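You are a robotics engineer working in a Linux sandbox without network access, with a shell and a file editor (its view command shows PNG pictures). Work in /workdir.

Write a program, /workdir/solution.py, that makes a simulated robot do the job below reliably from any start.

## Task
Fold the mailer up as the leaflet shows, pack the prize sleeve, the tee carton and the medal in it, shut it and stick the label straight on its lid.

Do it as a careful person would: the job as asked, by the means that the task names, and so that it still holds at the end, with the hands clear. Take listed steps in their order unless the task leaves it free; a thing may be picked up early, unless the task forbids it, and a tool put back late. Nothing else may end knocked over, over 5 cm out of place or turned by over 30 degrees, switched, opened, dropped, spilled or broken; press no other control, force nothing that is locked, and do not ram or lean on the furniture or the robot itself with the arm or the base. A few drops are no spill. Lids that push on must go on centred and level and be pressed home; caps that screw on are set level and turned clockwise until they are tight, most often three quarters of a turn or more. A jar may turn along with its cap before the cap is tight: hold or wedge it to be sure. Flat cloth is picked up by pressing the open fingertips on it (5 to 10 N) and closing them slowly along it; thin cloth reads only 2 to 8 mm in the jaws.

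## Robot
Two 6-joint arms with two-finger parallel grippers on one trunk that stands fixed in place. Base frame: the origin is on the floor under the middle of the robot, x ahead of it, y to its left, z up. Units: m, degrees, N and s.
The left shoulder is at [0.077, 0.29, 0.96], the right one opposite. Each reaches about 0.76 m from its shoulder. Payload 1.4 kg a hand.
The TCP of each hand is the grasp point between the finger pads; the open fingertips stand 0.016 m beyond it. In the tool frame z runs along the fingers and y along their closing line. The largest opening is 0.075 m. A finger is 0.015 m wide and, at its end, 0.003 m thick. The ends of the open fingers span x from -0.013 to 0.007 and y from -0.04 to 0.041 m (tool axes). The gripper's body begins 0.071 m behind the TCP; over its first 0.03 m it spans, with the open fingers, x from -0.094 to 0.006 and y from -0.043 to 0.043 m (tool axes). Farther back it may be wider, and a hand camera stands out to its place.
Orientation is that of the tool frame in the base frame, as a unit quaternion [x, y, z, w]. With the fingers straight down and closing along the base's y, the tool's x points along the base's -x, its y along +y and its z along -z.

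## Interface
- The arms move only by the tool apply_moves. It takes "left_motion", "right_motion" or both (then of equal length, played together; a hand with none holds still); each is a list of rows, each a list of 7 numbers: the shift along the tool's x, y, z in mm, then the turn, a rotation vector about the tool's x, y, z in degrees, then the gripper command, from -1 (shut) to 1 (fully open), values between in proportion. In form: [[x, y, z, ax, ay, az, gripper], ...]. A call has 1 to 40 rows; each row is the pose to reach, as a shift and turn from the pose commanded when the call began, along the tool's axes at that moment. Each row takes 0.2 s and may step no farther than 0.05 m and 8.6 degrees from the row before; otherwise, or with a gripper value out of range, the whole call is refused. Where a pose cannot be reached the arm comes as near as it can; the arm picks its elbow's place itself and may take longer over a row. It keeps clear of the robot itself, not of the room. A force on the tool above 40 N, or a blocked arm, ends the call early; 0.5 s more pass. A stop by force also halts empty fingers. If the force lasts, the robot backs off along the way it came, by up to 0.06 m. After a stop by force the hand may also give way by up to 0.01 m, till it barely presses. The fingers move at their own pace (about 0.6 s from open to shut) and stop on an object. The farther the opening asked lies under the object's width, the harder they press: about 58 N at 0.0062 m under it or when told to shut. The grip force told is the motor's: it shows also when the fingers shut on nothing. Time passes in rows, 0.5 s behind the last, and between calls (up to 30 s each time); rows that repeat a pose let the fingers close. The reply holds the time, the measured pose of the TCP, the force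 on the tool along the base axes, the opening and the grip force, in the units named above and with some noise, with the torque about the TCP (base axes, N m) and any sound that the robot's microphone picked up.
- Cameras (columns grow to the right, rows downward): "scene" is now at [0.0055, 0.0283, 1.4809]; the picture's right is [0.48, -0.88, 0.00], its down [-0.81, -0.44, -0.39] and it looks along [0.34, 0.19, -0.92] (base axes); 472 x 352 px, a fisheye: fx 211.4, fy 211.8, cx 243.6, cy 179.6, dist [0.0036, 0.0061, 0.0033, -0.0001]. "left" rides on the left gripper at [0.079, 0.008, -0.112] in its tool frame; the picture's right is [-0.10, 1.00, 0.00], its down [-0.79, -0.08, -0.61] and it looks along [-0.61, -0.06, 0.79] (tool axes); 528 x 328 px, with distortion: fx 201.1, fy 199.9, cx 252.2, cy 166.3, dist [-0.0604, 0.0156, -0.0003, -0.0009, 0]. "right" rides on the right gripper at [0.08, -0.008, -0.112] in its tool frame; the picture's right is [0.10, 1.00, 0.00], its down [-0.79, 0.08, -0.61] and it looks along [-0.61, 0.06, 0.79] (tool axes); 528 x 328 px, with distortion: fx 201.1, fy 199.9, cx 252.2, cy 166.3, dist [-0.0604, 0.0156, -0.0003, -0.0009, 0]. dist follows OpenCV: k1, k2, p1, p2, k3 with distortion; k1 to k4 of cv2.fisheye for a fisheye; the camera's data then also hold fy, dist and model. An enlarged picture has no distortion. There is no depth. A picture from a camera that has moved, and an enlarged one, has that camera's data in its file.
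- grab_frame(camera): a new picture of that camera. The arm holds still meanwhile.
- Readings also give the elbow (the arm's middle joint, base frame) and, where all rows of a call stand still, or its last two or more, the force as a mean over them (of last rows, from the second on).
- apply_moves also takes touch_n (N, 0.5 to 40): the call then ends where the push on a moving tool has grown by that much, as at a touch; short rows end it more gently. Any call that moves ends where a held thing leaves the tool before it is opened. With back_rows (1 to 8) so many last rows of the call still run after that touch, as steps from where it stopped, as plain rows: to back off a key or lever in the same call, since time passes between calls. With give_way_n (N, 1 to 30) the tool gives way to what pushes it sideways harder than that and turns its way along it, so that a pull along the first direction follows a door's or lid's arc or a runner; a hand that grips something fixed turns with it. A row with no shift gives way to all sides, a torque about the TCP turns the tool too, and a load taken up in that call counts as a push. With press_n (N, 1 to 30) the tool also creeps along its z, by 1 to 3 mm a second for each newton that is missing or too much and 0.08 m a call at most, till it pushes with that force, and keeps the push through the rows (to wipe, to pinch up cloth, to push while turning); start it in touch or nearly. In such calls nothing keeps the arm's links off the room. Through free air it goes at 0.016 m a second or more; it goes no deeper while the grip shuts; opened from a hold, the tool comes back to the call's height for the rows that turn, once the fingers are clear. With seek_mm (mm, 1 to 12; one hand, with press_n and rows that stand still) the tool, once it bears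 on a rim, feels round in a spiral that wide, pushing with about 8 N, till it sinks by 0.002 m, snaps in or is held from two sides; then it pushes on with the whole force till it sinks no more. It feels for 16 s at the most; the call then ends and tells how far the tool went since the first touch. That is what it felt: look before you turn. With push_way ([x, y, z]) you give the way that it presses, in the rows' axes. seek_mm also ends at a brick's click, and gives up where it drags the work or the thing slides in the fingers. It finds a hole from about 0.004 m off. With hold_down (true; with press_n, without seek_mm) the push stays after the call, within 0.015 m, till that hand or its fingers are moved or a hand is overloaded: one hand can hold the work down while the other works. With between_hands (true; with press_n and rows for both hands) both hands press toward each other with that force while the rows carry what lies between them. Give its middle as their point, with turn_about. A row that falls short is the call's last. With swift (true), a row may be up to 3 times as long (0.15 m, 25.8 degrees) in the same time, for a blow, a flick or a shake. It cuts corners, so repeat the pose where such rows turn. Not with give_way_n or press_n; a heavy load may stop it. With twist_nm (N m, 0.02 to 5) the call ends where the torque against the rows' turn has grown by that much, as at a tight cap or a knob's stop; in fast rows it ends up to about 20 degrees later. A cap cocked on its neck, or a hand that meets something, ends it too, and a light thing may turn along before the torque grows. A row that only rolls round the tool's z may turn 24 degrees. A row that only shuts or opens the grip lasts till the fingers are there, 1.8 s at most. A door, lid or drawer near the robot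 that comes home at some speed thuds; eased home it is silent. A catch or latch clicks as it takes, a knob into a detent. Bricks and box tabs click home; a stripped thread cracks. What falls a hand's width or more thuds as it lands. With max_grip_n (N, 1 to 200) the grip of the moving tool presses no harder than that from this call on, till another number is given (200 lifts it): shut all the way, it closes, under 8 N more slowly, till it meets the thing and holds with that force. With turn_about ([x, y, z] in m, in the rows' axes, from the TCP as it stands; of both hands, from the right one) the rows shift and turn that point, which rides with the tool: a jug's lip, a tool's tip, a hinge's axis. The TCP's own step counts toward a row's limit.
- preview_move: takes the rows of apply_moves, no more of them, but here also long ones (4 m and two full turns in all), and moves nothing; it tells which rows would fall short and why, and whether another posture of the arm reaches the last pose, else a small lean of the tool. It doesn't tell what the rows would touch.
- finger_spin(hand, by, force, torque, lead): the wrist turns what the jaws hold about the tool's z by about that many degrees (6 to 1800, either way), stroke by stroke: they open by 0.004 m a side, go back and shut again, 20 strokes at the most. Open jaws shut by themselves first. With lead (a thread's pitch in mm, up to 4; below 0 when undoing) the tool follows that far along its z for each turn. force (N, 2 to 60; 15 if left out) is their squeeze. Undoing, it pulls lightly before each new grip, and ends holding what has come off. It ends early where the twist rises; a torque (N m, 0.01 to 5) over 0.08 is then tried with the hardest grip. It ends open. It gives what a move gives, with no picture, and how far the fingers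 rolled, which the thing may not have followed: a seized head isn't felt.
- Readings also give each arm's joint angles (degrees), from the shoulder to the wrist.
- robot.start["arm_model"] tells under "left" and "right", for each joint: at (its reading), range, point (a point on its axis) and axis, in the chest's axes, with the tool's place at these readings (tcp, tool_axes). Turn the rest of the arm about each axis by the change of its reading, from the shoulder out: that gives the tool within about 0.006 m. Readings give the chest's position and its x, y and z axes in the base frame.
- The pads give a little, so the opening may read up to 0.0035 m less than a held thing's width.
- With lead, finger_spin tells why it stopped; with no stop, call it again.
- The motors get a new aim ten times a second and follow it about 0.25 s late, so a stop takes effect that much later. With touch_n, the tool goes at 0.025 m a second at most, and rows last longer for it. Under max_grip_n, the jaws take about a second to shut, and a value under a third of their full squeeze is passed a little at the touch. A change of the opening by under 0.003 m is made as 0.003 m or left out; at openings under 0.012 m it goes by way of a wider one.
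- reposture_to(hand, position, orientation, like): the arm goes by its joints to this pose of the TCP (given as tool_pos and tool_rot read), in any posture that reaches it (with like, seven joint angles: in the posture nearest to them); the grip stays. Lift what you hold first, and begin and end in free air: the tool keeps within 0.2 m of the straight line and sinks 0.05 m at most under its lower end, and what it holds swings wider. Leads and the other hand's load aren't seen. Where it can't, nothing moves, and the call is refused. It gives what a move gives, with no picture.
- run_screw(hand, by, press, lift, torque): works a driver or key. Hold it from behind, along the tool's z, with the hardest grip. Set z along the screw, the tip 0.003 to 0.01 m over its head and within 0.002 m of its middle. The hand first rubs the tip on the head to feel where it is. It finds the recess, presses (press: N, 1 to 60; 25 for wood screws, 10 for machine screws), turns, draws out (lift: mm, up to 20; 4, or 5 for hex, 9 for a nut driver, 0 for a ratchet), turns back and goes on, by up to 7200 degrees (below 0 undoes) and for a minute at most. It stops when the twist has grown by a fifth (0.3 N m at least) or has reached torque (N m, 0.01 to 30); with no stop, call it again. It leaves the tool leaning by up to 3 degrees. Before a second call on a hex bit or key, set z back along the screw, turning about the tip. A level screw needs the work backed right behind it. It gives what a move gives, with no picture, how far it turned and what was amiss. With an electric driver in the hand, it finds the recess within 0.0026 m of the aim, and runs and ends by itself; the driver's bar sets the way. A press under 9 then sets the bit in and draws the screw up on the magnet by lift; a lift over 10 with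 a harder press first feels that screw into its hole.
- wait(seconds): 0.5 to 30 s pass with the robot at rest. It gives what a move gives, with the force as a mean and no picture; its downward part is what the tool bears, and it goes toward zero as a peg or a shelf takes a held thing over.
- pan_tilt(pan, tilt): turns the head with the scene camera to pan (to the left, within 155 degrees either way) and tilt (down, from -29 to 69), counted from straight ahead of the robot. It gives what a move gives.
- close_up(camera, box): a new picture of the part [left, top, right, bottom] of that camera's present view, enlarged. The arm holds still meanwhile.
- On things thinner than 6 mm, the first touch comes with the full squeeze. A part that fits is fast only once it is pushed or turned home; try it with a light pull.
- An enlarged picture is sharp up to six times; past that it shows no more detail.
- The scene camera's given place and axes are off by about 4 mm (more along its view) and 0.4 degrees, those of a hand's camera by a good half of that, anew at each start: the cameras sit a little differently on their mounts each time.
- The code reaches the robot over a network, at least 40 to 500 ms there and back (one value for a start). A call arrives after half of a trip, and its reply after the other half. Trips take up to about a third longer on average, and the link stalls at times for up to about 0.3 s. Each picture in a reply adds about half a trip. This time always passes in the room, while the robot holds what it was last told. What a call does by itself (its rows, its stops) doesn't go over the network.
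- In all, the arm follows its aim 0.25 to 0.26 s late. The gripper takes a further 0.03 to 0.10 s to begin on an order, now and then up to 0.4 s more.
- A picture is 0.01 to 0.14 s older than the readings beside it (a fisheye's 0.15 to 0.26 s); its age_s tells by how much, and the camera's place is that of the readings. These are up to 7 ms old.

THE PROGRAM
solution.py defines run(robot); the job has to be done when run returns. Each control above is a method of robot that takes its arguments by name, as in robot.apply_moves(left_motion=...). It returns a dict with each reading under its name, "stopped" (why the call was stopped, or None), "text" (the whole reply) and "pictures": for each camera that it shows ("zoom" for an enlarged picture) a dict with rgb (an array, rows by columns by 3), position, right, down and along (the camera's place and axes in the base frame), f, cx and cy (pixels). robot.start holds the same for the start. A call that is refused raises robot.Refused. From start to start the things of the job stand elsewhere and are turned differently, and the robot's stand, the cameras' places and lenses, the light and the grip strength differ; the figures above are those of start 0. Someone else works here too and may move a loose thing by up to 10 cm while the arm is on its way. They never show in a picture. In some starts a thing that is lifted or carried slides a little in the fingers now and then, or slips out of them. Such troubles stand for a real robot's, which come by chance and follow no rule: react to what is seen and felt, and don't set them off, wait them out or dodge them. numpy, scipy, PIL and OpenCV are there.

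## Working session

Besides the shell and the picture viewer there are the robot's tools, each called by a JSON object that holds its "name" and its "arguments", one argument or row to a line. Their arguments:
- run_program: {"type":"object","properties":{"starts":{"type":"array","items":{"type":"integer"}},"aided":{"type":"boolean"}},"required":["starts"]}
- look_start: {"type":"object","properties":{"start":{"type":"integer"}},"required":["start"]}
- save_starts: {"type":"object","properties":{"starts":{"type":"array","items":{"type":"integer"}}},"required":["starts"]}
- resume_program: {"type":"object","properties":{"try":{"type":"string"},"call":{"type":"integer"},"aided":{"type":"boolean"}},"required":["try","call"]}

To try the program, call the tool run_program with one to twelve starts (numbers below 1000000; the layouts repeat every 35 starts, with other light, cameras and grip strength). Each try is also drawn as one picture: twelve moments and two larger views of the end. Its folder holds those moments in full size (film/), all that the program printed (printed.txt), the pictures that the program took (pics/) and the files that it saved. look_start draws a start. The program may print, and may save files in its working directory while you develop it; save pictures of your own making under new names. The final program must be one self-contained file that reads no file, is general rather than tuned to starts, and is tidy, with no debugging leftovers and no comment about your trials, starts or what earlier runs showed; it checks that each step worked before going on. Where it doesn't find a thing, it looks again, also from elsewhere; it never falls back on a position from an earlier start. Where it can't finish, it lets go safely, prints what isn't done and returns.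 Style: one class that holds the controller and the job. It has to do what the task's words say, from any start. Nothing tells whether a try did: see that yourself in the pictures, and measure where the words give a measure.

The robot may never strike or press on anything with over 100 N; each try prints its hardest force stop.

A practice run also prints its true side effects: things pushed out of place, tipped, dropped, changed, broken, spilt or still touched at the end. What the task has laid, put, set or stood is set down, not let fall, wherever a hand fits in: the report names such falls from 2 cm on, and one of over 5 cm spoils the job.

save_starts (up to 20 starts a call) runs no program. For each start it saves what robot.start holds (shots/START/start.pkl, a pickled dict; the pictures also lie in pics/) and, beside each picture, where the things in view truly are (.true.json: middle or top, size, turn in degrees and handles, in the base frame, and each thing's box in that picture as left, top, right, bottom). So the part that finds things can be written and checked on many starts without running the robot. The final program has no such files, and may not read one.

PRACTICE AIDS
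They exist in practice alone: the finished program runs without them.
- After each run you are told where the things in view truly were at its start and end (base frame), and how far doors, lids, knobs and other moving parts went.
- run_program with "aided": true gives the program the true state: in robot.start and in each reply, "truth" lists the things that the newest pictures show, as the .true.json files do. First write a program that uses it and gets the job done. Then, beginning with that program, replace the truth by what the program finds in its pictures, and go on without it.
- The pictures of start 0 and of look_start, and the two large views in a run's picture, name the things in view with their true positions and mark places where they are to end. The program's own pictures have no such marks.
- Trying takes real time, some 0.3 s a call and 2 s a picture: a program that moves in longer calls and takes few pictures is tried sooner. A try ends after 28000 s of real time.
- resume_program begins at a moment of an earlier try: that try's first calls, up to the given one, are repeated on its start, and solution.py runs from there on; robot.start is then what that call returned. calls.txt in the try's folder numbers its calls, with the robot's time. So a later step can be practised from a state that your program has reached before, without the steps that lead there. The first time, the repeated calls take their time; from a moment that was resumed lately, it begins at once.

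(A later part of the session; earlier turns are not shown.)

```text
truly, at the start (base frame, m): mailer middle [0.384, -0.1, 0.741], turned -99.0 degrees; prize sleeve middle [0.421, 0.264, 0.761], turned 2.0 degrees; mailer inside top [0.388, -0.101, 0.743], turned -99.0 degrees; tee carton middle [0.637, 0.115, 0.749], turned -128.0 degrees; medal middle [0.36, -0.384, 0.749], turned -53.0 degrees; label middle [0.59, -0.313, 0.804], turned -78.0 degrees; mailer right outer wall middle [0.367, -0.211, 0.741], turned to -0.0 degrees (shut 90.0, open 0.0); mailer right wall top middle [0.362, -0.242, 0.741], turned to -0.0 degrees (shut 90.0, open 0.0); mailer right front ear middle [0.294, -0.188, 0.741], turned to -0.0 degrees (shut 90.0, open 0.0); mailer right inner wall middle [0.357, -0.273, 0.741], turned to -0.0 degrees (shut 90.0, open 0.0); mailer right back ear middle [0.444, -0.212, 0.741], turned to 0.0 degrees (shut 90.0, open 0.0); mailer front wall middle [0.308, -0.088, 0.741], turned to 0.0 degrees (shut 90.0, open 0.0); mailer back wall middle [0.461, -0.112, 0.741], turned to -0.0 degrees (shut 90.0, open 0.0); mailer right lid wing middle [0.522, -0.215, 0.741], turned to 0.0 degrees (shut 90.0, open 0.0); mailer lid middle [0.536, -0.124, 0.741], turned to -0.0 degrees (shut 90.0, open 0.0); mailer left front ear middle [0.325, 0.012, 0.741], turned to -0.0 degrees (shut 90.0, open 0.0)
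truly, at the end (base frame, m): mailer middle [0.396, 0.031, 0.741], turned -88.0 degrees; prize sleeve middle [0.397, 0.065, 0.764], turned 2.0 degrees; label middle [0.399, 0.013, 0.798], turned -87.0 degrees; mailer left wall top middle [0.393, 0.111, 0.798], turned to 94.7 degrees (shut 90.0, open 0.0); mailer left front ear middle [0.365, 0.11, 0.769], turned to 89.4 degrees (shut 90.0, open 0.0); mailer left outer wall middle [0.393, 0.115, 0.77], turned to 89.5 degrees (shut 90.0, open 0.0); mailer left inner wall middle [0.394, 0.107, 0.77], turned to 84.5 degrees (shut 90.0, open 0.0); mailer left lid wing middle [0.395, 0.104, 0.776], turned to 88.9 degrees (shut 90.0, open 0.0)
truly, parts that move: mailer right outer wall turns from 90 (shut) to 0 (open) degrees: -0 at the start, -1.1 to 90.4 on the way, 89.5 at the end; mailer right wall top turns from 90 (shut) to 0 (open) degrees: -0 at the start, -0.2 to 98.2 on the way, 94.7 at the end; mailer right front ear turns from 90 (shut) to 0 (open) degrees: -0 at the start, -24.9 to 145.4 on the way, 89.4 at the end; mailer right inner wall turns from 90 (shut) to 0 (open) degrees: -0 at the start, -0.1 to 110 on the way, 84.5 at the end; mailer right back ear turns from 90 (shut) to 0 (open) degrees: 0 at the start, -1.3 to 137.2 on the way, 89.4 at the end; mailer front wall turns from 90 (shut) to 0 (open) degrees: 0 at the start, 0 to 147.1 on the way, 89.1 at the end; mailer back wall turns from 90 (shut) to 0 (open) degrees: -0 at the start, -0 to 137.2 on the way, 91.3 at the end; mailer right lid wing turns from 90 (shut) to 0 (open) degrees: 0 at the start, 0 to 144 on the way, 88.9 at the end
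The mailer is folded, packed, shut and labelled.

start 332: the program ran to its end; ended at 1312 s after 540 calls; force stops 0; side effects: none; picture: runs/137_start332/film.png
truly, at the start (base frame, m): mailer middle [0.467, 0.063, 0.741], turned 16.0 degrees; prize sleeve middle [0.584, 0.356, 0.761], turned 58.0 degrees; mailer inside top [0.466, 0.067, 0.743], turned 16.0 degrees; tee carton middle [0.414, 0.441, 0.749], turned -123.0 degrees; medal middle [0.408, -0.268, 0.749], turned 116.0 degrees; label middle [0.508, -0.14, 0.804], turned -90.0 degrees; mailer left lid wing middle [0.335, 0.184, 0.741], turned to 0.0 degrees (shut 90.0, open 0.0); mailer lid middle [0.424, 0.21, 0.741], turned to -0.0 degrees (shut 90.0, open 0.0); mailer left back ear middle [0.349, 0.107, 0.741], turned to 0.0 degrees (shut 90.0, open 0.0); mailer tuck flap middle [0.404, 0.279, 0.741], turned to -0.0 degrees (shut 90.0, open 0.0); mailer back wall middle [0.445, 0.137, 0.741], turned to -0.0 degrees (shut 90.0, open 0.0); mailer left outer wall middle [0.36, 0.031, 0.741], turned to -0.0 degrees (shut 90.0, open 0.0); mailer left inner wall middle [0.299, 0.014, 0.741], turned to -0.0 degrees (shut 90.0, open 0.0); mailer left wall top middle [0.329, 0.022, 0.741], turned to -0.0 degrees (shut 90.0, open 0.0); mailer right lid wing middle [0.513, 0.236, 0.741], turned to 0.0 degrees (shut 90.0, open 0.0); mailer right back ear middle [0.543, 0.164, 0.741], turned to 0.0 degrees (shut 90.0, open 0.0)
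truly, at the end (base frame, m): mailer middle [0.413, 0.04, 0.741], turned -80.0 degrees; prize sleeve middle [0.41, 0.073, 0.764], turned 9.0 degrees; tee carton middle [0.426, 0.015, 0.752], turned -170.0 degrees; label middle [0.415, 0.025, 0.798], turned -80.0 degrees; mailer left wall top middle [0.399, 0.119, 0.798], turned to 94.7 degrees (shut 90.0, open 0.0); mailer left front ear middle [0.371, 0.114, 0.769], turned to 89.4 degrees (shut 90.0, open 0.0); mailer left outer wall middle [0.399, 0.122, 0.77], turned to 89.5 degrees (shut 90.0, open 0.0); mailer left inner wall middle [0.4, 0.115, 0.77], turned to 84.5 degrees (shut 90.0, open 0.0); mailer left lid wing middle [0.402, 0.112, 0.776], turned to 88.9 degrees (shut 90.0, open 0.0)
truly, parts that move: mailer left lid wing turns from 90 (shut) to 0 (open) degrees: 0 at the start, -12.8 to 145.6 on the way, 88.9 at the end; mailer lid turns from 90 (shut) to 0 (open) degrees: -0 at the start, -10.4 to 91.5 on the way, 91.5 at the end; mailer left back ear turns from 90 (shut) to 0 (open) degrees: 0 at the start, -1.6 to 138.3 on the way, 89.4 at the end; mailer tuck flap turns from 90 (shut) to 0 (open) degrees: -0 at the start, -11 to 128.6 on the way, 88.1 at the end; mailer back wall turns from 90 (shut) to 0 (open) degrees: -0 at the start, -0 to 137.3 on the way, 91.3 at the end; mailer left outer wall turns from 90 (shut) to 0 (open) degrees: -0 at the start, -2.9 to 90.4 on the way, 89.5 at the end; mailer left inner wall turns from 90 (shut) to 0 (open) degrees: -0 at the start, -0 to 110.1 on the way, 84.5 at the end; mailer left wall top turns from 90 (shut) to 0 (open) degrees: -0 at the start, -0 to 97.9 on the way, 94.7 at the end
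The mailer is folded, packed, shut and labelled.
```

```bash
cd /workdir; cp solution.py /workdir/dev/solution_137.py; ls runs/137_start314 | head; ls runs/137_start314/pics | wc -l; sed -n '300,303p' runs/137_start314/calls.txt | cut -c1-200; grep -n "click" runs/137_start314/calls.txt | head -3; grep -n "wait" runs/137_start314/calls.txt | cut -c1-60 | tr '\n' ';'
```

```text
calls.txt
film
film.png
pics
printed.txt
solution.py
376
300 729.2 s close_up
301 731.3 s apply_moves
302 732.8 s apply_moves
303 734.8 s apply_moves
132:132 285.4 s wait;170:170 374.0 s wait;185:185 431.8 s wait;207:207 488.3 s wait;215:215 514.3 s wait;239:239 576.2 s wait;247:247 601.9 s wait;292:292 709.3 s wait;400:400 954.9 s wait;
```

View /workdir/runs/137_start314/film.png

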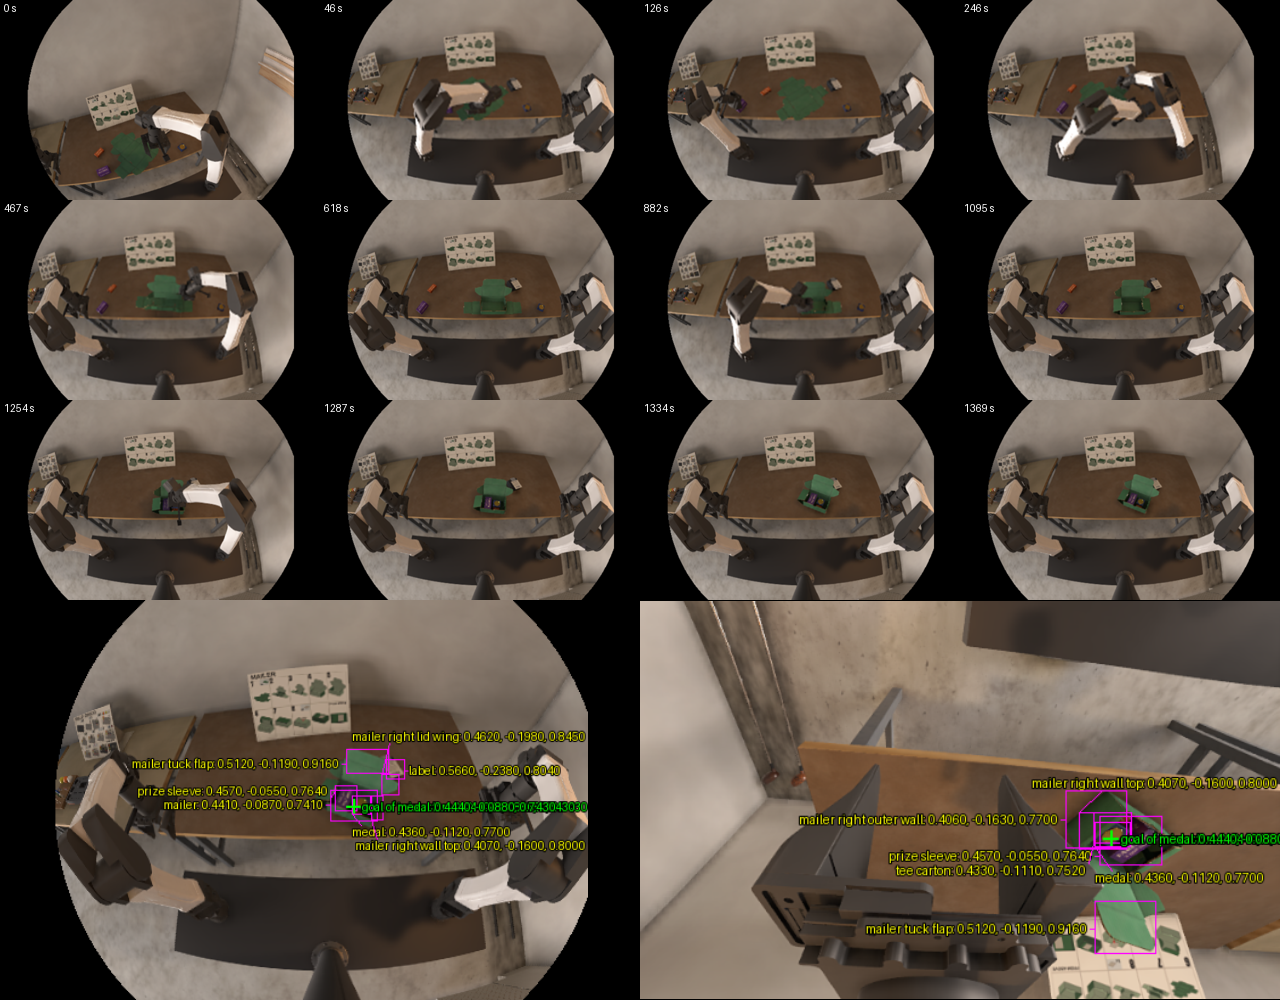

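```bash
cd /workdir && md5sum solution.py dev/solution_137.py && wc -l solution.py src/*.py && grep -n "def " src/i_steps.py
```

```text
33cec16a04821c2268e35e202d14d225  solution.py
33cec16a04821c2268e35e202d14d225  dev/solution_137.py
  1834 solution.py
   299 src/a_base.py
   176 src/b_vision.py
   230 src/c_poses.py
   243 src/d_control.py
    55 src/e_calib.py
   117 src/f_look.py
   103 src/g_plan.py
   191 src/h_hands.py
   420 src/i_steps.py
    39 src/x10.py
     6 src/x11.py
    22 src/x2.py
    17 src/x3.py
     3 src/x4.py
    17 src/x5.py
     7 src/x6.py
    20 src/x7.py
    25 src/x8.py
    13 src/x9.py
    96 src/z_dev.py
  3933 total
3:    def angles(self, hand, panel):
6:    def expect(self, hand, panel, angles):
9:    def pinch(self, hand, rim):
28:    def lift(self, hand, rim):
50:    def bend(self, hand, grip, keys, push, dwell=0):
57:    def fold_front(self, hand='left'):
68:    def fold_handle(self, hand='left'):
78:    def fold_back(self, hand='left'):
91:    def fold_ears(self, hand):
104:    def regrip(self, hand, pose):
115:    def crease_side(self, hand):
129:    def roll_side(self, hand):
141:    def latch_side(self, hand):
154:    def fold_side(self, hand):
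177:    def seated(self, name):
189:    def pack(self, name):
209:    def fold_wing(self, hand):
222:    def fold_flap(self, hand='right'):
231:    def reopen(self, hand='right'):
246:    def tuck_flap(self, hand):
257:    def shut_lid(self, hand='right'):
277:    def close(self):
286:    def label_seat(self):
289:    def label_grip(self, hand, label):
291:        def merit(way):
297:    def peel_label(self, hand, label):
308:    def lay_label(self, hand='right'):
331:    def press_label(self, hand='right'):
348:    def survey(self):
360:    def fold(self, action, goals, doubts):
362:        def short():
374:    def steps(self):
375:        def fold(action, least, *names, doubts=None):
398:    def attempt(self, step):
409:    def run(self):
419:def run(robot):
```

```bash
cd /workdir && cat dev/mk && cat runs/137_start314/printed.txt && ls runs/137_start314 && ls runs/137_start314/pics | wc -l
```

```text
#!/usr/bin/env python3
# usage: mk [stop=N] [tries=N] [from=RUN_START:CALL[:STOP[:tag]],...] [x=file]
import sys,glob,os,pickle,zlib,base64
a=dict(x.split('=') for x in sys.argv[1:])
s=''.join(open(f).read() for f in sorted(glob.glob('/workdir/src/[a-w]_*.py')))+open('/workdir/src/z_dev.py').read()
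if 'x' in a: s+=open('/workdir/src/'+a['x']).read()
s+=f"def run(robot):\n    j = Dev(robot)\n    j.STOP, j.TRIES = {a.get('stop',99)}, {a.get('tries',99)}\n"
un=lambda f:pickle.loads(zlib.decompress(base64.b64decode(open(f).read())))
for item in a['from'].split(',') if 'from' in a else []:
    r,c,stop,tag=(item.split(':')+['',''])[:4]; c=int(c); d='/workdir/runs/'+(r if os.path.isdir('/workdir/runs/'+r) else r.replace('_','_start'))
    f=[f for f in sorted(glob.glob(d+'/ck_*.b64')) if int(f[-8:-4])<=c][-1]; st=un(f)
    if int(f[-8:-4])!=c: st.update(pickle.load(open(f'{d}/p_{c:04d}.pkl','rb'))['state'])
    t=[float(l.split()[1]) for l in open(d+'/calls.txt') if l.split()[0]==str(c)][0]
    s+=f"    if abs(robot.start['time_s'] - {t}) < 0.6:\n        j.restore({base64.b64encode(zlib.compress(pickle.dumps(st)))!r}); j.STOP = {stop or 'j.STOP'}; Dev.TAG = {tag!r}\n"
if 'from' in a: s+="    assert j.n or robot.start['time_s'] < 1, robot.start['time_s']\n"
s+="    j.run()\n"
open('/workdir/solution.py','w').write(s); compile(s,'s','exec')
Gave up folding the left wing: the mailer was moved. Not done: folding the left wing, folding the right wing, folding the flap, shutting the lid, laying the label on, pressing the label down.
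calls.txt
film
film.png
pics
printed.txt
solution.py
376
```

```bash
cd /workdir && cat src/i_steps.py
```

```text
    # ------------------------------------------------------------ folding

    def angles(self, hand, panel):
        return [self.folds[crease(name, hand)] for name in chain(panel)]

    def expect(self, hand, panel, angles):
        self.folds.update(zip([crease(name, hand) for name in chain(panel)], angles))

    def pinch(self, hand, rim):
        """Press one finger on a flat panel, catch its rim with the other, and tilt the hand to bend the rim up."""
        level = pinching(rim)
        middle = level._replace(at=level.at + 37.5 * outward(rim) - Z, tip=TIP)
        self.approach(hand, shifted(level, 70 * Z))
        self.move(hand, shifted(level, 10 * Z), shifted(level, 5 * Z), middle, shifted(middle, force=down(3)),
                  shifted(middle, force=down(rim.press)), hold=1, max_grip_n=FIRM)
        self.move(hand, shifted(middle, force=down(rim.press), width=67), hold=1)
        self.move(hand, shifted(middle, force=down(rim.press), width=0), max_grip_n=rim.squeeze)
        first = self.width(hand)
        pivot = self.where(hand, finger(rim.pinch.side, first)) * (1, 1, 0)
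        for tilt in (4, 15, 30):
            self.move(hand, pinching(rim, tilt, self.width(hand), rim.press)._replace(at=pivot, width=0), swing=2.5)
            if self.width(hand) < first - 8 - 0.3 * tilt:
                break
        self.move(hand, *(pinching(rim, tilt, 75, push)._replace(at=pivot) for push in (12, 12, 0)),
                  pinching(rim, tilt / 2)._replace(at=pivot + 70 * Z))
        self.park(hand)

    def lift(self, hand, rim):
        """Get a panel that lies flat, or nearly, into the jaws; gives its fold angles there."""
        panel = rim.pinch.panel
        for count in range(7):
            rot, shift = folded(panel, self.angles(hand, panel))
            height = (rot @ ((*rim.pinch.point, 0) - 5 * outward(rim)) + shift)[2] - CARD / 2
            angles = self.angles(hand, rim.grip.panel)
            if sum(angles) > 24:
                angles[-1] += sum(self.angles(hand, panel)) - sum(angles)
                self.take(hand, astride(rim.grip, angles), 32, depth(rim) + 12, 30)
                return angles
            if count and height > max(10 - count, 6):
                self.approach(hand, scooping(rim)[0])
                self.move(hand, *scooping(rim)[1:3], step=9, hold=2)
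                low = self.where(hand, finger(-rim.grip.side, 40))[2]
                self.move(hand, *scooping(rim, low)[3:], step=9, hold=1)
                self.clamp(hand, astride(rim.grip, rim.angles))
                return rim.angles
            self.pinch(hand, rim)
            self.watch({crease(panel, hand): (0, 32)})
        raise RuntimeError(f'the {crease(panel, hand)} panel would not lift')

    def bend(self, hand, grip, keys, push, dwell=0):
        self.move(hand, *bending(grip, keys, push), hold=2)
        if self.width(hand) < CARD / 3:
            raise RuntimeError(f'the {crease(grip.panel, hand)} panel slipped out of the jaws')
        if dwell:
            self.wait(dwell)

    def fold_front(self, hand='left'):
        self.hold_down(OTHER[hand], 'front')
        start = self.lift(hand, FRONT_RIM)
        self.release(OTHER[hand], 0, 0, 70)
        self.bend(hand, FRONT_RIM.grip, [np.ravel(start), [150]], 6, 20)
        self.bend(hand, FRONT_RIM.grip, [150, 86], 2)
        for side in HANDS:
            self.expect(side, 'front ear', (86, -12))  # the side panels bend the ears back on the way
        self.carry(hand, [astride(FRONT_RIM.grip, 86)], 'ear')
        self.release(hand, 30)

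    def fold_handle(self, hand='left'):
        """Bend up one back ear, as a handle for the back wall."""
        self.hold_down(OTHER[hand], 'ear')
        start = np.ravel(self.lift(hand, EAR_RIM))[-1]
        self.bend(hand, EAR_RIM.grip, [start, 112], 3, 6)
        self.bend(hand, EAR_RIM.grip, [112, 65], 1)
        self.expect(hand, 'back ear', (0, 65))
        self.release(hand)
        self.release(OTHER[hand], 0, 0, 70)

    def fold_back(self, hand='left'):
        self.stage('ear' if self.folds['back'] < 40 else 'back')
        start = self.angles(hand, 'back ear')
        self.take(hand, astride(HANDLE, start), 30)
        if start[0] < 40:
            self.bend(hand, HANDLE, [start, (35, 65)], 4)
            self.expect(hand, 'back ear', (35, 65))
            self.carry(hand, bending(HANDLE, [(35, 65), BACK_WALL_KEYS[0]], 1), 'back')
        self.bend(hand, HANDLE, BACK_WALL_KEYS if start[0] < 40 else [start] + BACK_WALL_KEYS[2:], 6, 20)
        self.bend(hand, HANDLE, [BACK_WALL_KEYS[-1], (83, 0)], 2)
        self.expect(hand, 'back ear', (77, 15))
        self.release(hand)

    def fold_ears(self, hand):
        self.hold_down(OTHER[hand], f'{hand} ears')
        for grip, most in ((BACK_EAR, 138), (FRONT_EAR, 145)):
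            start = wall, ear = np.maximum(self.angles(hand, grip.panel), (75, 2))
            if ear < 70:
                self.take(hand, astride(grip, start))
                self.bend(hand, grip, [start, (wall, 60), (wall, most)], 1, 6)
                self.bend(hand, grip, [(wall, most), (wall, 88)], 0)
                self.folds[crease(grip.panel, hand)] = 82
                self.draw_off(hand, 20, 40, 70)
        self.park(hand)
        self.release(OTHER[hand], 0, 0, 70)

    def regrip(self, hand, pose):
        """Slide the jaws along the card in them until their tips truly reach as far as the pose."""
        aim = shifted(pose, width=13)
        for gain in (0, 1, 1, 0.7, 0.7):
            excess = (self.where(hand) - pose.at) @ pose.rot[:, 2]
            if abs(excess) < 1.4:
                break
            aim = shifted(aim, back=gain * excess)
            self.move(hand, aim, hold=2)
        self.clamp(hand, shifted(aim, width=0))

    def crease_side(self, hand):
        """Break the creases of a side's outer wall and its narrow top, which is too stiff to follow otherwise."""
        self.bend(hand, SIDE_RIM.grip, [self.lift(hand, SIDE_RIM)] + SIDE_KEYS[:2], 1)
        for back in (0, 3, 6):  # jaws that reach over the crease keep it straight
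            self.regrip(hand, shifted(astride(TOP_STRIP, SIDE_KEYS[1]), back=back))
            self.bend(hand, TOP_STRIP, SIDE_KEYS[1:4], 5)
            if self.lag(hand) < 25:
                break
            self.bend(hand, TOP_STRIP, SIDE_KEYS[3:0:-1], 0)
        self.wait(4)
        self.bend(hand, TOP_STRIP, SIDE_KEYS[3:], 0)
        self.expect(hand, 'inner', (29, 52, 11))
        self.release(hand, 30, 75, 10)

    def roll_side(self, hand):
        """Stand a side wall up and roll its inner panel over the ears into the box."""
        path = raising(self.folds[f'{hand} outer'])
        self.approach(hand, path[0])
        self.move(hand, *path[1:], step=20)
        for poses in (ROLL_SIDE[:10], ROLL_SIDE[10:]):
            self.move(hand, *poses, step=10, swing=3, hold=1)
            if self.lag(hand) > 15:
                raise RuntimeError('the inner wall did not roll into the box')
        self.expect(hand, 'inner', (90, 85, 95))
        self.move(hand, *PULL_SIDE, max_grip_n=18)

    def latch_side(self, hand):
        """Work the inner panel down until its tab clicks into the floor's slot."""
        for lean in (12, 14, 16, 16):
            self.clamp(hand, DOUBLE_WALL, 10, 18)
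            self.move(hand, *along(latching, [[2], [lean]], 2), hold=3)
            self.move(hand, shifted(latching(lean), width=24), shifted(DOUBLE_WALL, width=16))
            if self.clicked:
                break
        else:
            self.flaws.add(f'the {hand} inner wall was not heard to click')
        self.move(hand, shifted(DOUBLE_WALL, width=50), shifted(DOUBLE_WALL, (0, -6, 72), width=50), max_grip_n=FIRM)
        self.park(hand)

    def fold_side(self, hand):
        holder, station = OTHER[hand], f'{hand} side'
        self.clear_way(station)
        self.take(holder, HOLD_FRONT, 40)
        self.carry(holder, [HOLD_FRONT], station)
        self.move(holder, shifted(HOLD_FRONT, force=down(HOLDING)), hold=1)
        self.folds['front'], self.clicked = 88, False
        self.watch()
        if sum(self.angles(hand, 'inner')[1:]) < 45:
            self.crease_side(hand)
        if self.folds['back'] < 86.5 and self.folds[f'{holder} outer'] < 45:  # the back ear lies flat only on an upright wall
            self.release(holder, 30)
            self.watch()
            start = self.angles(holder, 'back ear')
            self.take(holder, astride(HOLD_BACK, start), 30)
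            self.bend(holder, HOLD_BACK, [start, (90, start[1])], HOLDING)
            self.folds['back'] = 90
        self.watch({f'{hand} outer': (5, 60)})
        self.roll_side(hand)
        self.latch_side(hand)

    # ------------------------------------------------------------ packing and shutting

    def seated(self, name):
        """Whether a prize lies in its place; the tall sleeve must also leave room for the others and for the flap."""
        self.watch()
        seat = np.r_[to_world(self.box, SEATS[name])[:2], self.box[2]]
        if missing(self.view('scene', [seat * (1, 1, 0)], 110), name, seat, SEATS[name][2]):
            return False
        place = self.measure(name, seat, base=CARD) if name == 'sleeve' else None
        if place is None:
            return name != 'sleeve'
        corners = to_local(self.box, outline_points(thing_solids(name, place)))
        return corners[:, 0].max() < 2 and corners[:, 1].min() > -45

    def pack(self, name):
        if not self.seated(name):
            self.stage('packing')
            _, hand, lean, frame = self.prize_grip(name, self.find(name), [30], {**self.things, 'open box': self.box})
            path = packing(name, hand)
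            self.travel(hand, path[0], load=self.pick(name, hand, lean, frame))
            self.check_grip(hand, SIZES[name][0] - 1)
            if self.sight_in_jaws(hand, name) < self.sighted - 5:
                self.set_down(name, hand, [shifted(path[0], -low * Z) for low in (20, 33)], self.box, 20)
                raise RuntimeError(f'the {name} slid in the jaws')
            self.move(hand, *path[1:3], step=35, hold=1)
            with suppress(RuntimeError):
                self.watch()
            self.set_down(name, hand, path[3:], self.box, 7)
            if not self.seated(name):
                if name == 'sleeve':  # its front end may be wedged high against the wall
                    self.bear_on(hand, Pose((0, -12, 46), facing(-90, 30), 0))
                raise RuntimeError(f'the {name} is not in its place')
        self.packed.append(name)

    def fold_wing(self, hand):
        self.hold_down(OTHER[hand], f'{hand} wing')
        self.watch()  # the holding hand may drag the light box a little
        if norm(self.where(OTHER[hand]) - HOLD_TRAY.at) > 25:
            raise RuntimeError('the mailer was moved')
        start = self.angles(hand, 'wing')
        self.take(hand, astride(WING, start), rise=20)
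        self.bend(hand, WING, [start, (*start[:2], 146)], 1, 10)
        self.bend(hand, WING, [(*start[:2], 146), (*start[:2], 92)], 0)
        self.folds[f'{hand} wing'] = 86
        self.release(hand, 20, 32, 20)
        self.release(OTHER[hand], 0, 0, 70)

    def fold_flap(self, hand='right'):
        self.stage('lid')
        start = self.angles(hand, 'flap')
        self.take(hand, astride(FLAP_END, start), 44, 65, 0)
        self.bend(hand, FLAP_END, [start, (88, -7, 100)], 3, 8)
        self.bend(hand, FLAP_END, [(88, -7, 100), (88, 0, 58)], 1)
        self.expect(hand, 'flap', (89, 0, 50))
        self.release(hand, 24, 75, 0)

    def reopen(self, hand='right'):
        """Push a lid whose flap has missed the box upright again."""
        path = along(under_flap, [(self.folds['lid'], 20), (-32, 0)], 5)
        self.bear_on(OTHER[hand], HOLD_WALL)
        self.approach(hand, shifted(path[0], (70, -20, 15)))
        self.move(hand, shifted(path[0], (40, -10, 0)), *path, step=15)
        self.wait(8)
        self.move(hand, under_flap(0, 10), shifted(under_flap(0, 10), (70, -20, 0)), step=12)
        self.expect(hand, 'flap', (90, 0, 45))
        self.park(hand)
        self.release(OTHER[hand], 0, 0, 70)
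        self.watch_lid()
        self.fold_flap()
        self.watch_lid()

    def tuck_flap(self, hand):
        """Curl the flap in behind the front wall; gives the spot where the hind finger then holds the lid."""
        path = tucking(self.folds['lid'] + 1.6 * (self.folds['back'] - 90.5))
        self.approach(hand, shifted(path[0], (70, -10, 35)))
        self.move(hand, shifted(path[0], (30, 5, 28)), shifted(path[0], (0, 4, 10)), path[0], step=12, hold=1, max_grip_n=20)
        self.expect(hand, 'flap', (90, 90, 90))
        self.move(hand, *path, hold=2)
        spot = self.where(hand, finger(-1, 32, 7)) - 2 * Z
        self.move(hand, *along(partial(on_lid, spot), [(42, 32, 5), (10, 40, 4), (0, 64, 4)], 6), hold=2)
        return spot

    def shut_lid(self, hand='right'):
        """Tuck the flap in and press the lid home."""
        if self.folds['lid'] < TUCKED and (self.folds['lid'] > 20 or self.folds['flap'] < CREASED):
            self.reopen()
        if self.folds['lid'] < TUCKED:
            spot = self.tuck_flap(hand)
        else:
            rot, shift = folded('lid', self.angles(hand, 'lid'))
            spot = rot @ (18, 180, -CARD / 2) + shift
            self.approach(hand, on_lid(spot + 50 * Z, 0, 64, 0))
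        up = Z + 0.3 * Y
        for rise in (0, 4, 7, 10, 13):  # the flap springs forward off the prizes, and then the lid can sink
            self.move(hand, on_lid(spot + rise * up, 0, 64, 2), hold=3)
            self.move(hand, on_lid(spot - min(spot[2] - 57, 12) * up, 0, 64, 7 + rise / 3), step=4, hold=2)
            if self.lag(hand) < 4 or self.where(hand)[2] < 68:
                self.move(hand, on_lid((spot[0], spot[1] - 6, 57), -3, 64, 12), step=5, hold=3)
                self.wait(5)
                break
        self.release(hand, 64, 20, 70)

    def close(self):
        try:
            self.shut_lid()
        finally:
            self.let_go()
            self.watch_lid()
        if self.folds['lid'] < 87:
            raise RuntimeError('the lid stands ajar')

    def label_seat(self):
        return np.r_[to_world(self.box, LABEL_SEAT)[:2], self.box[2]]

    def label_grip(self, hand, label):
        """The tilt and the slant at which the label is best taken from its block."""
        def merit(way):
            poses = [on_label(*way), on_label(*way, -40, 3), on_label(*way, -15, 60)]
            return min(self.ease(hand, poses, label, {'shut box': self.box})[0], 4) + (way[0] - abs(way[1])) / 10

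        return max(product((60, 50, 42, 35), (0, 15, -15, -25)), key=merit)

    def peel_label(self, hand, label):
        """Lift the label off its block by its free end; gives the slant of the jaws on it."""
        tilt, slant = self.label_grip(hand, label)
        pose = partial(on_label, tilt, slant)
        self.travel(hand, shifted(pose(-66, 25), width=30), label)
        self.move(hand, shifted(pose(-52, 3), width=30), shifted(pose(-18, 3), width=30), place=label, step=12, hold=2)
        with suppress(RuntimeError):  # the jaws' snap on the thin label can trip the force stop
            self.move(hand, *(shifted(pose(), width=width) for width in (24, 18, 12, 8, 4, 0)), place=label, hold=3)
        self.move(hand, pose(-21, 20), pose(-15, 40), pose(-15, 70), place=label, step=6, hold=1)
        return slant

    def lay_label(self, hand='right'):
        """Lay the label on the lid, where the other hand pins it."""
        self.watch()
        if self.measure('label', self.label_seat(), base=LABEL_SEAT[2]) is not None:
            return
        label = self.find_block()
        pose = partial(on_label, LABEL_TILT, self.peel_label(hand, label))
        self.travel(hand, pose(-5, 60), self.label_seat())
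        held = self.measure('label', self.label_seat(), swing=24, base=pose(-5, 60).at[2], slope=93 - LABEL_TILT)
        if held is None and self.measure('label', label) is not None:
            raise RuntimeError('the label stayed on its block')
        askew = 0 if held is None else held[2] - self.box[2]
        with suppress(RuntimeError):
            self.watch()
        seat = self.label_seat() - (askew - np.clip(askew, -1, 1)) * Z
        self.move(hand, pose(-16, 50), pose(-16, 27), pose(-21, 13), pose(-23, 2), place=seat, step=5, hold=2)
        self.travel(OTHER[hand], shifted(HOLD_LABEL, (45, 0, 45)))
        self.move(OTHER[hand], shifted(HOLD_LABEL, 12 * Z), shifted(HOLD_LABEL), HOLD_LABEL, step=10, hold=2)
        opened = [shifted(pose(y, z), width=16, tip=finger(1, 16)) for y, z in ((-23, 2), (-23, 2), (-23, 2), (-50, 5), (-85, 20))]
        self.move(hand, *opened, place=seat, step=6)
        self.park(hand)
        self.release(OTHER[hand], 0, 0, 70)

    def press_label(self, hand='right'):
        """Dab the label down all over; wiping would drag the box along."""
        self.watch()
        label = self.measure('label', self.label_seat(), base=LABEL_SEAT[2])
        if label is None:
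            raise RuntimeError('the label is not on the lid')
        spots = [Pose((x, y, LABEL_SEAT[2] - 1), facing(-90, 4), 0) for y in range(28, -29, -14) for x in (-20, 0, 20)]
        self.travel(hand, shifted(spots[0], 40 * Z), label)
        self.check_place()
        dabs = [shifted(spot, up * Z, force=down(push)) for spot in spots for up, push in ((7, 0), (3, 0), (0, 5), (0, 5), (0, 5), (7, 0))]
        self.move(hand, *dabs, place=label, step=25)
        self.release(hand, 0, 0, 70)
        if abs(wrap(label[2] - self.box[2], 180)) > 6:
            self.flaws.add('the label sits askew')

    # ------------------------------------------------------------ the job

    def survey(self):
        self.call('pan_tilt', pan=0, tilt=60)
        self.park(*sorted(HANDS, key=lambda hand: SIDE[hand] * self.read(hand)[0][1]))
        self.leaflet = None
        self.find_table()
        self.watch()
        view = self.view('scene', outline_points(mailer_solids(self.box, {})), 35)
        self.scene_error += self.camera_error(view, view.eye, [4, 4, 6, 0.4, 0.4, 0.4])[0]
        for name in PRIZES:
            self.find(name)
        self.find_block()

    def fold(self, action, goals, doubts):
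        """Do a folding action unless the goals' folds have their least angles, and look at what came of it."""
        def short():
            return [name for name, least in goals.items() if self.folds[name] < least]

        if short():
            try:
                action()
            finally:
                self.let_go()
                self.watch(doubts)
        if short():
            raise RuntimeError(f'the {" and ".join(short())} fold did not stay')

    def steps(self):
        def fold(action, least, *names, doubts=None):
            return partial(self.fold, action, dict.fromkeys(names, least), {**dict.fromkeys(names, (-15, 105)), **(doubts or {})})

        steps = {'finding the things': self.survey}
        steps.update({f'calibrating the {hand} arm': partial(self.calibrate, hand) for hand in HANDS})
        steps['planning the work'] = self.plan
        steps['folding the front wall'] = fold(self.fold_front, 72, 'front')
        steps['bending a back ear'] = fold(self.fold_handle, 45, 'left back ear')
        steps['folding the back wall'] = fold(self.fold_back, 68, 'back', doubts={'left back ear': (-20, 80)})
        for hand in HANDS:
            steps[f'folding the {hand} ears'] = fold(partial(self.fold_ears, hand), 66, f'{hand} back ear', f'{hand} front ear',
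                                                     doubts={f'{hand} wing': (-10, 70)})
        for hand in HANDS:
            steps[f'folding the {hand} side wall'] = fold(partial(self.fold_side, hand), 72, f'{hand} outer', f'{hand} inner',
                                                          doubts={f'{hand} top': (0, 95)})
        steps.update({f'packing the {name}': partial(self.pack, name) for name in PRIZES})
        steps.update({f'folding the {hand} wing': fold(partial(self.fold_wing, hand), 72, f'{hand} wing') for hand in HANDS})
        steps['folding the flap'] = fold(self.fold_flap, CREASED, 'flap')
        steps['shutting the lid'] = self.close
        steps['laying the label on'] = self.lay_label
        steps['pressing the label down'] = self.press_label
        return steps

    def attempt(self, step):
        """Do a step, again if it goes wrong; gives what went wrong at last, or None."""
        for _ in range(7):
            try:
                self.let_go()
                return step()
            except (RuntimeError, self.robot.Refused) as error:
                trouble = error
        self.let_go()
        return trouble

    def run(self):
        steps = self.steps()
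        for index, name in enumerate(steps):
            trouble = self.attempt(steps[name])
            if trouble:
                print(f'Gave up {name}: {trouble}. Not done: {", ".join(list(steps)[index:])}.')
                return
        print(', but '.join(['The mailer is folded, packed, shut and labelled', *self.flaws]) + '.')


def run(robot):
    MailerJob(robot).run()
```

```bash
cd /workdir && cat src/c_poses.py
```

```text
# ---------------------------------------------------------------- hand poses

TIP = (0, 0, 16)
GENTLE, FIRM = 10, 200  # N that the jaws may press with
HOLDING = 12  # N with which a hand holds the mailer down
# The tool's point `tip` lies `at` a spot and pushes there with `force`.
Pose = namedtuple('Pose', 'at rot width tip force', defaults=(TIP, (0, 0, 0)))
# Fingers astride a panel: where they end and which way they point in the flat blank, and the face of the tool's y.
Grip = namedtuple('Grip', 'panel point heading side')
# A panel's rim is pinched up off the table at one grip, with these forces, and then taken by another at these angles.
Rim = namedtuple('Rim', 'pinch press squeeze grip angles')
# A part of the work: the mailer's folds, each working hand's key poses, and the ways the other hand may hold it.
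Station = namedtuple('Station', 'folds work holds', defaults=([],))


def down(newtons):
    return -newtons * Z


def finger(side, width, x=0):
    """The end of one finger, in tool axes."""
    return x, side * width / 2, 16


def facing(camera, ahead=0, across=0):
    """Fingers down with the camera toward an azimuth, then their tips swung across the box and ahead."""
    return turn(X, ahead) @ turn(Y, across) @ turn(Z, camera) @ turn(X, 180)


def shifted(pose, by=(0, 0, 0), back=0, **changes):
    """The pose moved by an offset and drawn back along its fingers, without its push."""
    return pose._replace(**{'at': np.add(pose.at, by) - back * pose.rot[:, 2], 'force': down(0), **changes})


def placed(hand, pose, place):
    """TCP, tool axes, opening, pushing point (tool axes) and force in the world; place may be a stack."""
    place, flip = np.asarray(place, float), np.array([1, SIDE[hand], 1])
    axes = turn(Z, place[..., 2]) * (SIDE[hand], 1, 1)
    tool, tip = axes @ pose.rot * flip, pose.tip * flip
    return place * (1, 1, 0) + axes @ pose.at - tool @ tip, tool, pose.width, tip, axes @ pose.force


def along(pose_at, keys, step):
    """Poses of a family whose parameters go through the keys."""
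    return [pose_at(*values) for values in [keys[0], *through(keys, step)]]


def astride(grip, angles, push=0):
    rot, shift = folded(grip.panel, angles)
    ahead, across = turn(Z, grip.heading) @ X, grip.side * Z
    return Pose(rot @ (*grip.point, 0) + shift, rot @ np.transpose([np.cross(across, ahead), across, ahead]), 0, TIP, down(push))


def bending(grip, keys, push=0):
    """Poses that hold a panel while its fold angles go through the keys."""
    return [astride(grip, angles, push) for angles in through(keys, 6.5)]


def outward(rim):
    hinge = PANELS[rim.grip.panel][1]
    return hinge / norm(hinge)


def depth(rim):
    return np.subtract(rim.pinch.point, rim.grip.point) @ outward(rim)[:2]


def pinching(rim, tilt=0, width=75, push=0):
    """The inner finger on the panel and the outer one beyond its rim, the hand tilted about the inner one."""
    at = (*rim.pinch.point, 0) - 75 * outward(rim)
    return Pose(at, astride(rim.pinch, 88 + tilt).rot, width, finger(rim.pinch.side, width), down(push))


def scooping(rim, low=3):
    """Poses that set one finger on the table before a lifted rim, slip it under at that height, and lift the panel."""
    edge, held = (*rim.grip.point, 0) + depth(rim) * outward(rim), shifted(astride(rim.grip, rim.angles), width=40)
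    keys = [(15, 45, 38, 0), (6, 12, 35, 0), (4, 3, 35, 1.5), (3, low + 1.5, 35, 0), (-9, low + 2, 35, 0), (-25, low + 7, 35, 0)]
    return [Pose(edge + out * outward(rim) + up * Z, astride(rim.grip, angle).rot, 40, finger(-rim.grip.side, 40), down(push))
            for out, up, angle, push in keys] + [shifted(held, back=depth(rim) - 25), held]


def lifting(rim):
    return [pinching(rim), pinching(rim, 0, push=rim.press), pinching(rim, 30, push=rim.press), *scooping(rim)[::2], scooping(rim)[-1]]


def straddling(lean):
    """One finger inside a side wall and one outside."""
    return turn(Y, lean) @ facing(-90, 28)


def behind_side(angle):
    """The upper finger behind the outer wall, just under its top."""
    rot, shift = folded('outer', angle)
    width, push = 0.43 * max(angle - 20, 0), angle / 50 - 0.6
    return Pose(rot @ (132, -4, -5) + shift, straddling(54), width, finger(1, width), rot @ Z * push)


def raising(angle=45):
    """Poses that stand a side wall up from this angle."""
    path = along(behind_side, [[np.clip(angle - 12, 17, 38)], [90]], 6)
    return [shifted(path[0], (55, 0, 60)), shifted(path[0], (35, 0, 10)), *path, shifted(path[-1], 17 * Z)]


def over_side(x, z, lean, inward, push):
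    """The outer finger keeps the wall upright while the inner one rolls the panel down into the box."""
    width = (86 - x) / cos(lean)
    return Pose((x, -4, z), straddling(lean), width, finger(1, width), (-inward, 0, -push))


def latching(lean):
    """The jaws on a double wall, leaning so that they shear its inner panel down."""
    inner = finger(1, (9 + 38 * sin(lean)) / cos(lean))
    return Pose((75.5, -2, 14), straddling(-lean), 0, inner, (1, 0, -min(0.75 * lean, 8)))


def on_flap(lid, flap, reach, ahead, width, flap_moment, lid_moment, push):
    """One finger on the flap's outer face, bending both creases by moments in N cm; the other behind the lid."""
    rot, shift = folded('flap', (90.8, lid, flap))
    lever = rot @ (0, reach, -1.4)
    at = rot @ PANELS['flap'][1] + shift + lever + 18 * X
    levers = np.cross(X, [lever, at - (0, 49, 58.7)])[:, 1:] / 10
    force = np.r_[0, np.linalg.solve(levers, (flap_moment, lid_moment))] + down(push)
    return Pose(at, facing(0, ahead, 40), width, finger(1, width, 7), force)


def tucking(lid):
    """Poses that curl the flap under a lid that leans by this angle, and lower it behind the front wall."""
    keys = np.array([(0, 38, 31, 15, 58, 0, 0, 0), (12, 88, 32, 0, 50, 11, 15, 0), (14, 102, 34, 0, 39, 12, 15, 0),
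                     (18, 120, 36, 0, 32, 11, 19, 0), (22, 130, 35, 2, 27, 9, 22, 0), (33, 136, 35, 13, 25, 6, 25, 0),
                     (52, 135, 35, 29, 26, 0, 0, 4.5), (72, 128, 36, 42, 32, 0, 0, 5.5)])
    keys[:, 0] += np.interp(keys[:, 0], (20, 52), (lid, 0))
    keys[:, 3] = np.maximum(keys[:, 3], keys[:, 0] + keys[:, 1] / 2 - 94)
    return along(on_flap, keys, 2)


def under_flap(lid, gap):
    """The shut fingers reach from the side under the flap of a lid that stands open."""
    rot, shift = folded('flap', (90, lid, 45))
    return Pose(rot @ (40, 230, 5 + gap) + shift, facing(-45, 30, 55), 0)


def on_lid(at, ahead, width, push):
    """The hind finger on top of the lid, pushing a little toward the front so that it does not slide down the slope."""
    return Pose(at, facing(0, ahead, 40), width, finger(-1, width, 7), (0, -push / 10, -push))


def on_prize(name, lean=30):
    """The jaws on a prize, in its frame; in front of the middle, so that the hand stays off the open lid."""
    return Pose({'sleeve': (0, -7, 27), 'tee carton': (0, -6, 5), 'medal': (0, 0, 5)}[name], facing(-90, lean), 0)


def packing(name, hand):
    """Poses that take a prize from beside the box, in front of the wing, to its seat."""
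    pose, (x, y, z) = on_prize(name), SEATS[name] * np.array([SIDE[hand], 1, 1])
    keys = [(x, -25, 76), (x, y, 72), (x, y, z + 8), (x, y, z - 1)]
    if name == 'sleeve':  # it must end against the back wall, which it meets in the middle so as not to turn the box
        keys = [(0, -25, 76), (0, y + 3, 72), (0, y + 4, z + 14), (0, y + 8, z + 10), (x, y + 9, z + 10), (x, y + 11, z - 1)]
    return [shifted(pose, by) for by in [(215, -25, 35), (150, -25, 76), *keys]]


def on_label(tilt, across, y=-23, z=0):
    """The jaws on the label's free end, in the label's frame."""
    return Pose((0, y, SIZES['block'][2] + 1 + z), facing(0, tilt, across), 0)


ROBOT = (0, 0, -90)
WORKPLACE = (410, 60, -70)  # about here both arms reach the mailer best
PARKED = Pose((450, 225, 220), facing(-90), 75)
SEATS = {'sleeve': (-31, 4, CARD), 'tee carton': (26, 5, CARD), 'medal': (24, 3, CARD + 18)}
LABEL_SEAT, LABEL_TILT = np.array([18, 2, 60]), 60
CREASED = 24  # from this angle of the flap on, a finger can curl it
TUCKED = 64  # from this angle of the lid on, the flap is behind the front wall

FRONT_RIM = Rim(Grip('front', (35, -111), 105, -1), 20, 15, Grip('front', (-32, -81), 112, -1), 35)
EAR_RIM = Rim(Grip('back ear', (129, 72), 170, 1), 15, 9, Grip('back ear', (104, 74), 188, 1), 40)
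SIDE_RIM = Rim(Grip('inner', (206, -22), 160, 1), 18, 13, Grip('top', (139, -25), 153, 1), (31, 4))
TOP_STRIP = Grip('top', (142.5, -25), 153, 1)
HANDLE = Grip('back ear', (110, 78.5), 218, 1)
BACK_EAR = Grip('back ear', (112.5, 83), 211.5, 1)
FRONT_EAR = Grip('front ear', (109, -82), 83, 1)
WING = Grip('wing', (105, 159), 230, 1)
FLAP_END = Grip('flap', (25, 228.6), 225, 1)

BACK_WALL_KEYS = [(50, 65), (85, 25), (105, 0), (146, 0)]
SIDE_KEYS = [(92, 8), (45, 10), (16, 60), (4, 104), (34, 58)]
HOLD_FRONT = astride(Grip('front', (41, -85), 126, -1), 88)
HOLD_BACK = Grip('back ear', (108, 81), 226, 1)
HOLD_SIDE = Pose((80, -27, 42), facing(-90, 30), 0)
HOLD_FLAT = [[Pose((x, 0, 0), facing(*way), 0)] for x in (135, 165, 120)
             for way in [(0, 0, 30), (-45, 20, 25), (-90, 30, 15), (-90, 10, 10), (-60, 40, 15), (-75, 45, 5)]]
HOLD_TRAY = Pose((64, -25, 63), facing(-90, 0, 68), 0)
HOLD_WALL = Pose((79, -15, 60), facing(-90, 0, 50), 0)
BESIDE_LID = Pose((230, -5, 95), facing(0, 0, 60), 75)
HOLD_LABEL = Pose((-10, 22, 57), facing(0, 0, 40), 0, (7, 0, 16), down(7))

ROLL_SIDE = along(over_side, [(62, 80, 52, 1.5, 0), (58, 70, 48, 2, 2), (57, 56, 38, 2, 5), (58, 44, 22, 1.5, 5),
                              (57, 30, 8, 1, 3.5), (54, 13, 0, 0.5, 2)], 3.5)
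PULL_SIDE = [Pose((86, -2, 14), straddling(-1), width, finger(-1, width)) for width in (28, 22, 16, 10)]
DOUBLE_WALL = Pose((80, -2, 14), straddling(-1), 0)


def stations():
    def held(grip, *keys):
        return [astride(grip, angles) for angles in [keys[0], *through(keys, 42)]]

    walls = {'front': 88, 'back': 85}
    tray = dict(walls, **{f'{hand} {panel}': 90 for hand in HANDS for panel in chain('inner')})
    handle = lifting(EAR_RIM) + held(EAR_RIM.grip, 40, 110) + held(HANDLE, (0, 65), (35, 65))
    ears = held(BACK_EAR, (76, 2), (76, 138)) + held(FRONT_EAR, (86, 2), (86, 145))
    ears.append(shifted(ears[0], back=32))
    side = lifting(SIDE_RIM) + [shifted(pinching(SIDE_RIM), (0, -38, 6))]  # the last as its push bends the command
    side += held(SIDE_RIM.grip, *SIDE_KEYS) + raising()[1::5] + [latching(8)]
    flap = held(FLAP_END, (88, 0, 0), (88, -7, 85)) + [shifted(astride(FLAP_END, (88, 0, 55)), back=75)]
    wing = held(WING, (88, 0, 0), (88, 0, 146)) + [shifted(astride(WING, (88, 0, angle)), 20 * Z, 32) for angle in (0, 90)]
    label = [shifted(on_label(LABEL_TILT, slant), LABEL_SEAT * (1, 1, 0)) for slant in (-20, 15)]
    return {
        'front': Station({}, {'left': lifting(FRONT_RIM) + held(FRONT_RIM.grip, 35, 150)}, HOLD_FLAT),
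        'ear': Station({'front': 88}, {'left': handle}, HOLD_FLAT),
        'back': Station({'front': 88, 'back': 40}, {'left': held(HANDLE, *BACK_WALL_KEYS, (83, 0))}),
        **{f'{hand} ears': Station(walls, {hand: ears}, HOLD_FLAT) for hand in HANDS},
        **{f'{hand} side': Station(walls, {hand: side}, [[HOLD_FRONT, astride(HOLD_BACK, (85, 82))]]) for hand in HANDS},
        'packing': Station(tray, {hand: packing('sleeve', hand) + [HOLD_SIDE] for hand in HANDS}),
        **{f'{hand} wing': Station(tray, {hand: wing}, [[HOLD_TRAY]]) for hand in HANDS},
        'lid': Station(tray, {'left': [HOLD_LABEL], 'right': flap + tucking(0)[::-16] + label}),
    }


STATIONS = stations()
```

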